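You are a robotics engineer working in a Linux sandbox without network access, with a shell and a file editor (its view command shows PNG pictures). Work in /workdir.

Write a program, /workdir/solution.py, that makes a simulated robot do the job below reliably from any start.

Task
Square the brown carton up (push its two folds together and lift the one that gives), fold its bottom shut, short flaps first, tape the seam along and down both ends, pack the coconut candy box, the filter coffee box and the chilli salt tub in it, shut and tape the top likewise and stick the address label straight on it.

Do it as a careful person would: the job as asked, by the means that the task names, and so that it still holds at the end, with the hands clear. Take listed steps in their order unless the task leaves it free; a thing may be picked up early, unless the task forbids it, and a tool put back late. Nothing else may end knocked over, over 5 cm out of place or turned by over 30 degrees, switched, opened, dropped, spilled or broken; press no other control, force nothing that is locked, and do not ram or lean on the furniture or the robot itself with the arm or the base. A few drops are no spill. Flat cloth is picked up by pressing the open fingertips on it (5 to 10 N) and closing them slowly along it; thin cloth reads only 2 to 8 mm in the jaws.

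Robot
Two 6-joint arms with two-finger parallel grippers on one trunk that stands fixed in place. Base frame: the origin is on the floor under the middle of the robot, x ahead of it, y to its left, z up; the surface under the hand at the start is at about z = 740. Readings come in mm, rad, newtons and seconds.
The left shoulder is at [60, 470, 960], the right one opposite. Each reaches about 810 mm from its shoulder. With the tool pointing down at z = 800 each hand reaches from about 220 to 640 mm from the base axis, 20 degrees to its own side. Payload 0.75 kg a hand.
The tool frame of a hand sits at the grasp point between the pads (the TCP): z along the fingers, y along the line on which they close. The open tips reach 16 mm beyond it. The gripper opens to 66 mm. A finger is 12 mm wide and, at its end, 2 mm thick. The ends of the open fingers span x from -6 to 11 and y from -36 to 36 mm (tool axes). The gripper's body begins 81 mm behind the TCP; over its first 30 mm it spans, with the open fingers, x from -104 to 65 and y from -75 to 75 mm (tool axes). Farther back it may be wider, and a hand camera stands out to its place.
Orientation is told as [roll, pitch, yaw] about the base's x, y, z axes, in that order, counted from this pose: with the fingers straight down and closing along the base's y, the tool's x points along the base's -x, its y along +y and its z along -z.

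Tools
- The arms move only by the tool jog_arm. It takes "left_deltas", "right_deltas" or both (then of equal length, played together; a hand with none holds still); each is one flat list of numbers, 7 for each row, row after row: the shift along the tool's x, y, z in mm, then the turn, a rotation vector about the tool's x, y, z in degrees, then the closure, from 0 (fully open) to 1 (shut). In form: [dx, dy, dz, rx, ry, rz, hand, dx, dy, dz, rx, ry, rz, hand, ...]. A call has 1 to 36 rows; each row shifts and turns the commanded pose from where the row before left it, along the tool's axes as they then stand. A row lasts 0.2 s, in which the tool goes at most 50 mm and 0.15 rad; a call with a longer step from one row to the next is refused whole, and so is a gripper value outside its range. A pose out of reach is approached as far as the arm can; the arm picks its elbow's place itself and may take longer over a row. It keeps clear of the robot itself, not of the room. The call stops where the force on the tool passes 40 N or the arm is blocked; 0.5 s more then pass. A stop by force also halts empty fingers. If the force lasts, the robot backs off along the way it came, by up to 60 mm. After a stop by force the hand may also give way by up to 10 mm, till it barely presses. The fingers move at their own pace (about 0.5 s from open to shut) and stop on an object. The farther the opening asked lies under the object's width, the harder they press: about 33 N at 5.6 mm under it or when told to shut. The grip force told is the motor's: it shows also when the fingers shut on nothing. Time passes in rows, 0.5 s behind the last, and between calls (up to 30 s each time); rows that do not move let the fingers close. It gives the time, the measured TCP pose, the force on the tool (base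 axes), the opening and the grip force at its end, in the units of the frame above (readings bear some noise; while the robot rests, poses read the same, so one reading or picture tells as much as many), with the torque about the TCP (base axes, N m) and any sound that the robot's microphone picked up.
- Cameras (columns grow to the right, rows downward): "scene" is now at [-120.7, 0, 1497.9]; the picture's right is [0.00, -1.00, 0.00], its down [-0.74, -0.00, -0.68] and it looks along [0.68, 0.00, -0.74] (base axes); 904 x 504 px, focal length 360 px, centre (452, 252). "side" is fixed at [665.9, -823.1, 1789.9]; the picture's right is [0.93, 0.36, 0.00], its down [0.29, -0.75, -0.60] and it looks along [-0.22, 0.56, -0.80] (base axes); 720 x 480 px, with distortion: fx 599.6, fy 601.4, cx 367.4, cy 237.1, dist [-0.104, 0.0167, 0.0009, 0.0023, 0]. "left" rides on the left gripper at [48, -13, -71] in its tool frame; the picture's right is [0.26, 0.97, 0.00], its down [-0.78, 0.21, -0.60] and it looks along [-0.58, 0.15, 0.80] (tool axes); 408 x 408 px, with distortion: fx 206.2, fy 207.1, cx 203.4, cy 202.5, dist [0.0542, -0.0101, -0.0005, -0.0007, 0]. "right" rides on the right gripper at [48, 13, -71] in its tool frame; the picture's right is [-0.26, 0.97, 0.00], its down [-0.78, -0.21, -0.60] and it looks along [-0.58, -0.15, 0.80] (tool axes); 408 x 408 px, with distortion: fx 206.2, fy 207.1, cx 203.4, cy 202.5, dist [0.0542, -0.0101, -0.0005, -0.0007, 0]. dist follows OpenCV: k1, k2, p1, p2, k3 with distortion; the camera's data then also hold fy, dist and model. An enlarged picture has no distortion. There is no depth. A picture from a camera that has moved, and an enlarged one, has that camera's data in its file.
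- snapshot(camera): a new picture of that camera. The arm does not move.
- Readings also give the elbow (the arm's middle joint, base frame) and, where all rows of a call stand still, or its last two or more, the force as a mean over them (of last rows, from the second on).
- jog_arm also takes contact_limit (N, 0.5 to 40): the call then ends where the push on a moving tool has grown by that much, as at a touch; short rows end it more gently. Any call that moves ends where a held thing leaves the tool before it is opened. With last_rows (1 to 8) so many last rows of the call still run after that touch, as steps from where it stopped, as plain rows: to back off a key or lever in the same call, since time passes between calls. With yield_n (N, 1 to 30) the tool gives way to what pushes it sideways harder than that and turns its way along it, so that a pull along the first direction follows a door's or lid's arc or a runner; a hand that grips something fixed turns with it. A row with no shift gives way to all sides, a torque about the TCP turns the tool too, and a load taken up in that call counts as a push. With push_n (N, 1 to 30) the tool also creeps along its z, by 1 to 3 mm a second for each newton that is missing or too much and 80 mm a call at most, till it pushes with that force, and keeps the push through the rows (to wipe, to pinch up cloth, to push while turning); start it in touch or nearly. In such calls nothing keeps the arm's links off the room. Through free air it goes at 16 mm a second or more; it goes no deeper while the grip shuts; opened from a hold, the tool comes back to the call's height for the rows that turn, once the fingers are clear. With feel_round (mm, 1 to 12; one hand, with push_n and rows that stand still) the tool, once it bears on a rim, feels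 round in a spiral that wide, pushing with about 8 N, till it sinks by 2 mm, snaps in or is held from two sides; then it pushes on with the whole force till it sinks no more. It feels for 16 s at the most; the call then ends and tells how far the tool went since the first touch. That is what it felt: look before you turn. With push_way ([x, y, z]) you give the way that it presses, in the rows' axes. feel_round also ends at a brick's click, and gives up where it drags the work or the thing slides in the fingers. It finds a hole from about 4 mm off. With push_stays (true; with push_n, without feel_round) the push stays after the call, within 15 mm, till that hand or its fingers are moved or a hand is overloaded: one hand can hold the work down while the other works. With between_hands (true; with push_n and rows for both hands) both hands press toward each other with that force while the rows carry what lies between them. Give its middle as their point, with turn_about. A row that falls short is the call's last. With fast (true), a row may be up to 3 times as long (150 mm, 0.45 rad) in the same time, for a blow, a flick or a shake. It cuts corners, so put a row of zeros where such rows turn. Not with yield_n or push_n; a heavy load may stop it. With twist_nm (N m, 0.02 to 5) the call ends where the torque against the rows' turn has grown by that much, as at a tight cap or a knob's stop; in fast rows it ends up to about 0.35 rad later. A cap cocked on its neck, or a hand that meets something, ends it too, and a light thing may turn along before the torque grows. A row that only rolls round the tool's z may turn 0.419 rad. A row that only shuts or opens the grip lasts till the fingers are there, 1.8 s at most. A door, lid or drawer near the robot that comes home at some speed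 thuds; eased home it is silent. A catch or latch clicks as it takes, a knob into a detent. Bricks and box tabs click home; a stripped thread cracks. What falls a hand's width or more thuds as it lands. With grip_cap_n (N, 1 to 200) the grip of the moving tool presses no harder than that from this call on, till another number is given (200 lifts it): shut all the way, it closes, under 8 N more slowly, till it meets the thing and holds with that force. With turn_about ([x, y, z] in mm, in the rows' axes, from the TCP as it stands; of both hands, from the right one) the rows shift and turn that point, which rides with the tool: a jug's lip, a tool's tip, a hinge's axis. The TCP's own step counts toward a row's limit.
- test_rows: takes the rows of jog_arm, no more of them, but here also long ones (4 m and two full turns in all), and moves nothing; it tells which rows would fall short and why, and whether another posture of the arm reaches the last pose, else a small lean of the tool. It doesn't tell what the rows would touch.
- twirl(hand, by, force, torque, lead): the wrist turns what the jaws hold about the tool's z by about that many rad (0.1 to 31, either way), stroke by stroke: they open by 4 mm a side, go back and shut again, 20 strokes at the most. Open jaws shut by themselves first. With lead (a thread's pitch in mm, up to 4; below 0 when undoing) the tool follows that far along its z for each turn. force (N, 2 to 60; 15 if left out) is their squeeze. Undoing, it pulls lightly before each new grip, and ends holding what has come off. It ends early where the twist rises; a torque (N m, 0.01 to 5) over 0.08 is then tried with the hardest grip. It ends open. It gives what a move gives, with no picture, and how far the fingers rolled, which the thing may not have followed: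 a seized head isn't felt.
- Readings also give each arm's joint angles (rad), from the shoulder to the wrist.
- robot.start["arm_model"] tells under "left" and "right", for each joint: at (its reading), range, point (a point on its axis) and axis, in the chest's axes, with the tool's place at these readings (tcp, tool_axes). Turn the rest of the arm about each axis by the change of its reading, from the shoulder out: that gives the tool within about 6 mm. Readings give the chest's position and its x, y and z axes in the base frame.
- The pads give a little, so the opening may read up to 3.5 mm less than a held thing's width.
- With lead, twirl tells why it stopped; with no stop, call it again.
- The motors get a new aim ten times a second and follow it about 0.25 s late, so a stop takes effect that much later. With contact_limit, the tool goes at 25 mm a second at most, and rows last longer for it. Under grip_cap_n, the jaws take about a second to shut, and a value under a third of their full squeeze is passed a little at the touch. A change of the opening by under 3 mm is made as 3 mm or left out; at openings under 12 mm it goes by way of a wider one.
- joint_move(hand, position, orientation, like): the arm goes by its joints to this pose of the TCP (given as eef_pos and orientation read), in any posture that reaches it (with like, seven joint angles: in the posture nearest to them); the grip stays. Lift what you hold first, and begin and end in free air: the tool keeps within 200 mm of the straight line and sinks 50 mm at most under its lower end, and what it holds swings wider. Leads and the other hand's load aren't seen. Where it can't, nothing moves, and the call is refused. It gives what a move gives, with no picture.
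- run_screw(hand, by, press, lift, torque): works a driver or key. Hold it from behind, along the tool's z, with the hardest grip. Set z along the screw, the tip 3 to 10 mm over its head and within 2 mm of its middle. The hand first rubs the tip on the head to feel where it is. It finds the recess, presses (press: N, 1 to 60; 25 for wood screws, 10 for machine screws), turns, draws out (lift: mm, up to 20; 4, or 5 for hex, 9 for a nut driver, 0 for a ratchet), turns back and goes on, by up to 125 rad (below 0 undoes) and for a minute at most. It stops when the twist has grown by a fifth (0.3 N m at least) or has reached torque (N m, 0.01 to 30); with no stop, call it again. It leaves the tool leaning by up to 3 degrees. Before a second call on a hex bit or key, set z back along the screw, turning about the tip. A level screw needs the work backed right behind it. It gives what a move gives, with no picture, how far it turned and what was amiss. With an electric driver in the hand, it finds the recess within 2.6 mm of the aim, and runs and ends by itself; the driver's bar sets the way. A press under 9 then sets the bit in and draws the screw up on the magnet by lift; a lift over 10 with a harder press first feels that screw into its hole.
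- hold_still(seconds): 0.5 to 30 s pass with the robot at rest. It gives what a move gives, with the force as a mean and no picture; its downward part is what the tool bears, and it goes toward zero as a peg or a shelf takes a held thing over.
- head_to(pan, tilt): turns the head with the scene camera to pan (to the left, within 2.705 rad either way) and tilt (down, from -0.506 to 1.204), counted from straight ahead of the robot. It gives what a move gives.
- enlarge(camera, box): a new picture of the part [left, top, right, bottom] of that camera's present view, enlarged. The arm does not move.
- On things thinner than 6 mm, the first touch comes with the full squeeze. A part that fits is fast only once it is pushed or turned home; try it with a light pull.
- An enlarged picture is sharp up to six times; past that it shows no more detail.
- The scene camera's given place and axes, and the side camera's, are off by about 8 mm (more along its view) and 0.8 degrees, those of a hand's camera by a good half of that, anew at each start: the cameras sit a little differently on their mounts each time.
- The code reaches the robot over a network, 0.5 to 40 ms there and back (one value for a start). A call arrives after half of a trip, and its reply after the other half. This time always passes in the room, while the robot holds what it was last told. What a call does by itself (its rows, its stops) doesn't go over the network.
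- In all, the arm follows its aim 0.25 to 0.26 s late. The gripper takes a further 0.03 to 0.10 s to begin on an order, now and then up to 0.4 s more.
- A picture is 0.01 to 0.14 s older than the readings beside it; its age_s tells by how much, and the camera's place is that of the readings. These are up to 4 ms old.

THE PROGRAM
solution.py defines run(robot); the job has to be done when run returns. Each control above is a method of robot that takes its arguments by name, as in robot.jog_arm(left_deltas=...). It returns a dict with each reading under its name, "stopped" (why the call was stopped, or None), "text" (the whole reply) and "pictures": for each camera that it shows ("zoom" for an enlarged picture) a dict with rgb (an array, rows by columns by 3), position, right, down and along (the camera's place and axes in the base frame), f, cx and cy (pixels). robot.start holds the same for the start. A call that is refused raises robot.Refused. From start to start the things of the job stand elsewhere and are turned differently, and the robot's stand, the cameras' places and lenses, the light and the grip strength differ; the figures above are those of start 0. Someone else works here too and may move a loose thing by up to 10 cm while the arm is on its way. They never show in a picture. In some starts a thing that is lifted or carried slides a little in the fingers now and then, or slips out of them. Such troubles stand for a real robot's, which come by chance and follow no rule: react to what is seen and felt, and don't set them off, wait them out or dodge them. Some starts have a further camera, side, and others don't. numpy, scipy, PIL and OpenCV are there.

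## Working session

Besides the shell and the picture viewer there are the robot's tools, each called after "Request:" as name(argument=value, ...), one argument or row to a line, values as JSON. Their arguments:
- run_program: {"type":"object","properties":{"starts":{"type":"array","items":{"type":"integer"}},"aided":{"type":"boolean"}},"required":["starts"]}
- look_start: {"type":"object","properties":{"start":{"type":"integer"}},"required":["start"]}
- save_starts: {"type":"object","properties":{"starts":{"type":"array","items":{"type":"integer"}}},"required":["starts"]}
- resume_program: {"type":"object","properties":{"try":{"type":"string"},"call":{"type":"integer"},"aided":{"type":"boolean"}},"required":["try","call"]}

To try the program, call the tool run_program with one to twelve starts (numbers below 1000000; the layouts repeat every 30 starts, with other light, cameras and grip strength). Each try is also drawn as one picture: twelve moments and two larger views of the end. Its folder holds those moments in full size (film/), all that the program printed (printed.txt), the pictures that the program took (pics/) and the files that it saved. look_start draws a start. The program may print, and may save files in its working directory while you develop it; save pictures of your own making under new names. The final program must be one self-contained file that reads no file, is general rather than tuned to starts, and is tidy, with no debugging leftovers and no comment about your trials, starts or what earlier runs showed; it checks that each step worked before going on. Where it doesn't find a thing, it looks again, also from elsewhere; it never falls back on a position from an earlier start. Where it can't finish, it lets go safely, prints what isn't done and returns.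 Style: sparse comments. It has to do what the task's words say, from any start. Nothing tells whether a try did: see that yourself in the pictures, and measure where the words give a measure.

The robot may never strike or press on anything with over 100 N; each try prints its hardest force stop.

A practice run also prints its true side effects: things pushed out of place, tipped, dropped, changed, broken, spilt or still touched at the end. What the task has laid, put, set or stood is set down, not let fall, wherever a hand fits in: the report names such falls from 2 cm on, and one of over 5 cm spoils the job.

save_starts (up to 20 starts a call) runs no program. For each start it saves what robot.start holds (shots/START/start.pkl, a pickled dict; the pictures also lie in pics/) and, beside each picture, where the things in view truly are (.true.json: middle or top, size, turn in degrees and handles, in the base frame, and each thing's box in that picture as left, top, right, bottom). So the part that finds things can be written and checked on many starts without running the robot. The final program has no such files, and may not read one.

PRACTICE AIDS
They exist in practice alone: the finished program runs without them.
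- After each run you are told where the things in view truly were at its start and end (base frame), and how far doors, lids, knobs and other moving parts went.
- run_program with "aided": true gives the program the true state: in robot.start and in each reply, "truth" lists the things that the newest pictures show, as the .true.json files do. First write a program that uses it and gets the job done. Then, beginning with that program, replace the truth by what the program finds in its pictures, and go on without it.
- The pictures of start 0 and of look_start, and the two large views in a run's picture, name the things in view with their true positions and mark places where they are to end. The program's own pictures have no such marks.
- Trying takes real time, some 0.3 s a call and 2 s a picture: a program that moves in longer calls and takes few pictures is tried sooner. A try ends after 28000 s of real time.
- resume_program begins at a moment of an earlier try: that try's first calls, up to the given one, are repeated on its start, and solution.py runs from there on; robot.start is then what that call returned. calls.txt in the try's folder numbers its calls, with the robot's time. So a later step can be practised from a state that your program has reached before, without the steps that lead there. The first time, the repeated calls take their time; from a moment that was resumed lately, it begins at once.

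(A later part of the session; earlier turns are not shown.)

View /workdir/v/a.png

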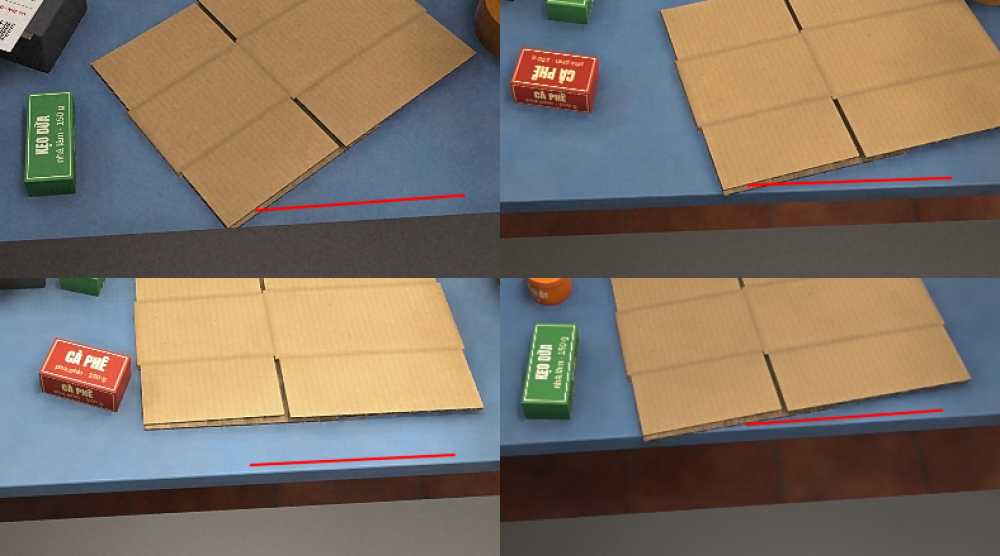

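```bash
cd /workdir && ls && wc -l src/*.py dev/*.py && cat mk3.sh
```

```text
dev
fitk.py
fitlag.py
fitlag2.py
lay.py
mk.sh
mk2.sh
mk3.sh
mont.py
pics
runs
shots
solution.py
src
st.py
stages.txt
stages2.txt
start0
t1.py
t10.py
t11.py
t12.py
t13.py
t2.py
t3.py
t4.py
t5.py
t6.py
t7.py
t8.py
t9.py
tab.py
v
   153 src/a_geom.py
   259 src/b_robot.py
   335 src/c_vision.py
   166 src/d_start.py
   231 src/e_erect.py
   118 src/f_close.py
   213 src/g_tape.py
   162 src/h_pack.py
   101 src/i_label.py
    46 src/z_run.py
   200 dev/bot.py
    20 dev/e1.py
    12 dev/e10.py
    31 dev/e11.py
    32 dev/e2.py
    24 dev/e3.py
    14 dev/e4.py
    17 dev/e5.py
    21 dev/e6.py
    29 dev/e7.py
    11 dev/e8.py
    15 dev/e9.py
    24 dev/fake.py
    88 dev/kin.py
     1 dev/l3.py
    11 dev/layouts.py
    11 dev/load.py
     2 dev/r.py
    22 dev/s1.py
    55 dev/s2.py
    57 dev/s3.py
   105 dev/s4.py
     4 dev/sub.py
   122 dev/tail.py
    12 dev/viz.py
    12 dev/x1.py
    22 dev/x2.py
    17 dev/x3.py
  2775 total
#!/bin/bash
# dev build: ./mk3.sh [extra files]
cat src/[a-z]_*.py dev/tail.py "$@" > solution.py
python3 -c "import solution"
```

```bash
cd /workdir && cat src/a_geom.py src/b_robot.py
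```

```text
"""Erects a carton, tapes its bottom, packs three goods, tapes its top and labels it.

Lengths are in mm, forces in N, angles in degrees except for joints.
"""
import math
import re
from collections import namedtuple

import cv2
import numpy as np
from scipy.optimize import least_squares
from scipy.spatial.transform import Rotation


class Failed(Exception):
    """A step did not work."""


# ---------------------------------------------------------------- geometry

X, Y, Z = np.eye(3)
ZERO = np.zeros(3)
DEG = math.pi / 180
DOWN = np.diag([-1., 1., -1.])


def vec(*a):
    return np.array(a, float)


def norm(v):
    return float(np.linalg.norm(v))


def unit(v):
    return v / norm(v)


def sin(a):
    return math.sin(a * DEG)


def cos(a):
    return math.cos(a * DEG)


def heading(v):
    return math.atan2(v[1], v[0]) / DEG


def wrap(a, period=360):
    return (a + period / 2) % period - period / 2


def rot(v):
    return cv2.Rodrigues(np.asarray(v, float).reshape(3, 1))[0]


def rotvec(R):
    return Rotation.from_matrix(R).as_rotvec()


def Rx(a):
    return rot(X * a * DEG)


def Ry(a):
    return rot(Y * a * DEG)


def Rz(a):
    return rot(Z * a * DEG)


def frame(z, x):
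    z = unit(z)
    x = unit(x - z * (x @ z))
    return np.column_stack([x, np.cross(z, x), z])


def aimed(azimuth, dip):
    """Tool axes with the fingers pointing that way and closing on a level line."""
    return Rz(azimuth) @ Ry(dip - 90) @ DOWN


def cuboid(xs, ys, zs):
    return np.array([(x, y, z) for x in xs for y in ys for z in zs], float)


def cylinder(x, y, radius, zs):
    return np.array([(x + radius * cos(a), y + radius * sin(a), z) for a in range(0, 360, 15) for z in zs])


# ---------------------------------------------------------------- arm model

SHOULDER = {'left': vec(60, 470, 960), 'right': vec(60, -470, 960)}
JOINT_SIGN = {'left': vec(-1, 1, 1, -1, 1, -1), 'right': np.ones(6)}
LOW = vec(-3.054, -1.815, .4, -3.054, -1.832, -3.054)
HIGH = vec(3.054, 1.221, 3.106, 3.054, 2.199, 3.054)
STIFFNESS = vec(80, 250, 220, 50, 60, 22)
UPPER, FOREARM, HAND = vec(59.55, 0, 300), 300, 200
PARKED = vec(0, -.1, 1.8)
TIP = vec(3, 0, 16)
OPEN = 66


def chain(side, q):
    """TCP, tool axes, elbow and wrist."""
    R = rot(Z * q[0]) @ rot(Y * q[1])
    elbow = SHOULDER[side] + R @ UPPER
    R = R @ rot(Y * q[2])
    wrist = elbow + R[:, 2] * FOREARM
    R = R @ rot(Z * q[3]) @ rot(Y * q[4]) @ rot(Z * q[5])
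    return wrist + R[:, 2] * HAND, R, elbow, wrist


def postures(side, p, R):
    """Joints for both ways of bending the wrist; none if out of reach."""
    w = p - R[:, 2] * HAND - SHOULDER[side]
    upper, crook = norm(UPPER), math.atan2(UPPER[0], UPPER[2])
    c = (w @ w - upper ** 2 - FOREARM ** 2) / (2 * FOREARM * upper)
    if abs(c) > 1:
        return []
    bend = math.acos(c)
    q0, q2 = math.atan2(w[1], w[0]), bend + crook
    q1 = math.atan2(math.hypot(w[0], w[1]), w[2]) - math.atan2(FOREARM * math.sin(bend), upper + FOREARM * c) - crook
    M = (rot(Z * q0) @ rot(Y * (q1 + q2))).T @ R
    q4 = math.acos(np.clip(M[2, 2], -1, 1))
    return [vec(q0, q1, q2, math.atan2(s * M[1, 2], s * M[0, 2]), s * q4, math.atan2(s * M[2, 1], -s * M[2, 0]))
            for s in (1, -1)]


def nearest_posture(side, p, R, q):
    options = [q + wrap(o - q, 2 * math.pi) for o in postures(side, p, R)]
    return min(options, key=lambda o: np.abs(o - q).sum(), default=None)


def torques(side, q, point, force):
    """Joint torques (N m) of a force that acts at a point of the tool."""
    p, R, elbow, wrist = chain(side, q)
    A = rot(Z * q[0])
    B = A @ rot(Y * (q[1] + q[2]))
    axes = np.array([Z, A[:, 1], A[:, 1], B[:, 2], (B @ rot(Z * q[3]))[:, 1], R[:, 2]])
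    pivots = np.array([SHOULDER[side]] * 2 + [elbow] + [wrist] * 3)
    return np.cross(axes, p + R @ point - pivots) @ force / 1000


def lag(side, q, sense):
    """How far gravity and friction keep the soft joints from their aim."""
    wrist, hand = (torques(side, q, -Z * back, -Z) for back in (HAND, HAND / 2))
    upper = .6 * (chain(side, q)[2] - SHOULDER[side]) @ rot(Z * q[0])[:, 0] / 1000 + .5 * wrist[1] + hand[1]
    sag = vec(0, 21.4 * upper, 28.6 * (.3 * wrist[2] + hand[2]), 83.7 * hand[3], 39.3 * hand[4], 0)
    return (sag - sense * vec(4.7, .8 + 14.3 * abs(upper), 8.3, 3.7, 2.3, 6.1)) / 1000


# ---------------------------------------------------------------- motion

class Way(namedtuple('Way', 'P R gap F', defaults=(None, None, None, ZERO))):
    """A waypoint: place of the working point, tool axes, opening and force to exert."""

    def moved(self, shift):
        return self._replace(P=self.P + shift)

    def pushing(self, force):
        return self._replace(F=force)

    def opened(self, gap):
        return self._replace(gap=gap)

    def after(self, last):
        return Way(*(old if new is None else new for new, old in zip(self, last)))

    def towards(self, end, rows):
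        turn = rotvec(self.R.T @ end.R)
        return [Way(self.P + (end.P - self.P) * u, self.R @ rot(turn * u), end.gap, self.F + (end.F - self.F) * u)
                for u in np.arange(1, rows + 1) / rows]


class Arm:
    """One arm, in calibrated coordinates: `zero` is what its joint readings lack, `mount` what its base's place lacks."""

    def __init__(self, rig, side, reply):
        self.rig, self.side = rig, side
        self.outward = Y if side == 'left' else -Y
        self.zero, self.mount, self.sense = np.zeros(6), ZERO, np.zeros(6)
        self.point, self.load = TIP, (ZERO, ZERO)
        self.goal = Way(gap=OPEN)
        self.table_colour = find_table_colour(reply['pictures'][side]['rgb'])
        self.read(reply)
        self.resync()

    def read(self, reply):
        self.motors = np.delete(vec(*reply[self.side + '_joint angles']), 2) * JOINT_SIGN[self.side]
        self.told = (vec(*reply[self.side + '_eef_pos']),
                     Rotation.from_euler('xyz', reply[self.side + '_orientation']).as_matrix() @ DOWN)
        self.gap = reply[self.side + '_grip_width']

    def way_at(self, q):
        p, R = chain(self.side, q)[:2]
        return Way(p + self.mount + R @ self.point, R, self.goal.gap)

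    def tcp(self, way):
        return way.P - way.R @ self.point - self.mount, way.R

    @property
    def now(self):
        return self.way_at(self.motors + self.zero)

    def resync(self):
        self.sent, self.plan, self.goal = self.told, self.motors + self.zero, self.now

    def work_with(self, point):
        self.goal = self.goal.moved(self.goal.R @ (point - self.point))
        self.point = point

    def rows_to(self, start, end, step, turn):
        shift = max(norm(end.P - start.P), norm(end.P - start.P - (end.R - start.R) @ self.point))
        return max(1, math.ceil(max(shift / step, norm(rotvec(start.R.T @ end.R)) / turn, norm(end.F - start.F) / min(4, .4 * step))))

    def room(self, q, ways):
        """The least room (rad) that the joints keep on the way from q through the waypoints."""
        least, last = 1, self.way_at(q)
        for way in ways:
            way = way.after(last)
            for w in last.towards(way, self.rows_to(last, way, 20, .07)):
                following = nearest_posture(self.side, *self.tcp(w), q)
                if following is None:
                    return -9
                least = min(least, (following - LOW).min(), (HIGH - following).min(), .7 - np.abs(following - q).max())
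                q = following
            last = way
        return least

    def best_posture(self, ways):
        options = [(self.room(q, ways), q) for q in postures(self.side, *self.tcp(ways[0]))]
        return max(options, key=lambda o: min(o[0], .3) + .02 * (o[1][4] > 0), default=(-9, None))

    def joints(self, way, q):
        q = nearest_posture(self.side, *self.tcp(way), q)
        if q is None or (q < LOW - .03).any() or (q > HIGH).any():
            raise Failed(f'the {self.side} arm cannot reach {way.P.round()}')
        return q

    def row(self, way):
        """The next jog row; its aim leads the waypoint by what the soft joints will yield."""
        q = self.joints(way, self.plan)
        self.sense = np.clip(self.sense + (q - self.plan) / .01, -1, 1)
        self.plan, self.goal = q, way
        effort = torques(self.side, q, self.point, way.F) + torques(self.side, q, *self.load)
        p, R = chain(self.side, q - self.zero - lag(self.side, q, self.sense) + effort / STIFFNESS)[:2]
        p0, R0 = self.sent
        shift, turn = R0.T @ (p - p0), rotvec(R0.T @ R)
        shift, turn = shift / max(1, norm(shift) / 49.5), turn / max(1, norm(turn) / .148)
        self.sent = p0 + R0 @ shift, R0 @ rot(turn)
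        return [float(v) for v in (*shift, *turn / DEG, 1 - way.gap / OPEN)]

    def look(self):
        """A picture of the hand's camera, placed by the calibrated joints."""
        picture = self.rig.call('enlarge', camera=self.side, box=[0, 0, 408, 408])['pictures']['zoom']
        sight = Sight(picture, np.zeros(6), self.table_colour)
        (p, R), now = self.told, self.now
        turn = now.R @ R.T
        sight.origin, sight.axes = now.P - now.R @ self.point + turn @ (sight.origin - p), sight.axes @ turn.T
        return sight

    def go(self, *ways, **options):
        self.rig.play({self: ways}, **options)

    def shift(self, by, **options):
        self.go(Way(self.goal.P + by), **options)

    def grip(self, gap, **options):
        self.go(self.goal.opened(gap), hold=3, **options)

    def bear_down(self, depth):
        """Sink until the hand is held up by that much; gives the shift."""
        start = self.goal.P
        for _ in range(7):
            missing = depth - (self.now.P[2] - self.goal.P[2])
            if missing < 1:
                break
            self.shift(-Z * min(missing, 4))
        return self.goal.P - start

    def jump(self, q):
        p, R = chain(self.side, q - self.zero)[:2]
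        reply = self.rig.call('joint_move', hand=self.side, position=p.tolist(),
                              orientation=Rotation.from_matrix(R @ DOWN).as_euler('xyz').tolist(),
                              like=np.insert((q - self.zero) * JOINT_SIGN[self.side], 2, 0).tolist())
        if reply['stopped']:
            self.resync()
            raise Failed(f'the {self.side} arm was stopped: {reply["stopped"]}')
        self.sense = np.clip(self.sense + (q - self.plan) / .01, -1, 1)
        self.sent, self.plan, self.goal = (p, R), q, self.way_at(q)

    @property
    def parked(self):
        return np.abs(self.plan[:3] - PARKED).max() < .05

    def withdraw(self):
        """Stop pressing, draw the empty hand back and up, and park it."""
        self.load = ZERO, ZERO
        self.work_with(TIP)
        if self.parked:
            return
        here = self.now
        for back, up in ((30, 110), (60, 50), (80, 0), (0, 40)):
            way = here.moved(Z * up - here.R[:, 2] * back)
            if self.room(self.plan, [here, way]) > 0:
                self.go(here, way, step=20)
                break
        else:
            self.rig.call('jog_arm', **{self.side + '_deltas': [0, 0, -20, 0, 0, 0, 1 - here.gap / OPEN] * 4})
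            self.resync()
        self.park()

    def park(self):
        if not self.parked:
            self.jump(np.r_[PARKED, self.plan[3:]])

    def enter(self, ways):
        """Come from the parking place to the first waypoint, in a posture that can follow the others."""
        room, q = self.best_posture(ways)
        if room < 0:
            raise Failed(f'the {self.side} arm has no way through {[w.P.round().tolist() for w in ways]}')
        self.park()
        self.jump(np.r_[PARKED, q[3:]])
        self.jump(q)
        self.go(ways[0])


class Rig:
    """Both arms and the cameras."""

    def __init__(self, robot):
        self.robot = robot
        self.left, self.right = self.arms = [Arm(self, side, robot.start) for side in ('left', 'right')]
        self.camera_error = np.zeros(6)
        self.wide = self.table_colour = None

    def call(self, tool, **arguments):
        try:
            reply = getattr(self.robot, tool)(**arguments)
        except self.robot.Refused as refusal:
            raise Failed(f'{tool} was refused: {refusal}') from None
        if 'left_eef_pos' in reply:
            for arm in self.arms:
                arm.read(reply)
        return reply

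    def wait(self, seconds):
        self.call('hold_still', seconds=seconds)

    def play(self, paths, step=34, turn=.12, hold=0, **options):
        """Move the arms through equally many waypoints each, at most `step` and `turn` a row."""
        arms, rows = list(paths), []
        last, qs = [arm.goal for arm in arms], [arm.plan for arm in arms]
        for ends in zip(*paths.values()):
            ends = [way.after(old) for way, old in zip(ends, last)]
            count = max(arm.rows_to(old, way, step, turn) for arm, old, way in zip(arms, last, ends))
            for ways in zip(*[old.towards(way, count) for old, way in zip(last, ends)]):
                following = [arm.joints(way, q) for arm, way, q in zip(arms, ways, qs)]
                parts = 1 + int(np.abs(np.subtract(following, qs)).max() / .22)
                rows += zip(*[old.towards(way, parts) for old, way in zip(last, ways)])
                last, qs = ways, following
        rows += [rows[-1]] * hold
        for _ in range(4 + len(rows) // 36):
            reply = self.call('jog_arm', **options, **{
                arm.side + '_deltas': [v for ways in rows[:36] for v in arm.row(ways[i])] for i, arm in enumerate(arms)})
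            short = re.search(r'as far as the arm can: row (\d+)', reply['text'])
            stop = reply['stopped'] or (short and short.group(0))
            if not stop:
                rows = rows[36:]
                if not rows:
                    return
                continue
            for arm in arms:
                arm.resync()
            done = re.search(r'row (\d+)', stop)
            if not done or not (short or 'left the tool' in stop):
                break
            rows = rows[min(int(done.group(1)), len(rows) - 1):]
        raise Failed(stop)

    def both(self, *pairs, **options):
        self.play(dict(zip(self.arms, zip(*pairs))), **options)

    def enter(self, pairs):
        for arm, ways in zip(self.arms, zip(*pairs)):
            arm.enter(ways)

    def park(self):
        for arm in self.arms:
            arm.park()

    def withdraw(self):
        for arm in self.arms:
            arm.withdraw()

    def face(self, pan, tilt):
        self.call('head_to', pan=pan, tilt=tilt)
        self.wide = Sight(self.call('snapshot', camera='scene')['pictures']['scene'], self.camera_error)

    def look(self, P, height):
        """An enlarged scene picture about a place, `height` mm high there."""
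        wide = self.wide
        rows, columns = wide.rgb.shape[:2]
        half = vec(columns / rows, 1) * height * wide.scale(P) / 2
        u = wide.project(P)
        box = np.r_[np.maximum(u - half, 0), np.minimum(u + half, (columns, rows))]
        picture = self.call('enlarge', camera='scene', box=[int(v) for v in box])['pictures']['zoom']
        return Sight(picture, self.camera_error, self.table_colour)
```

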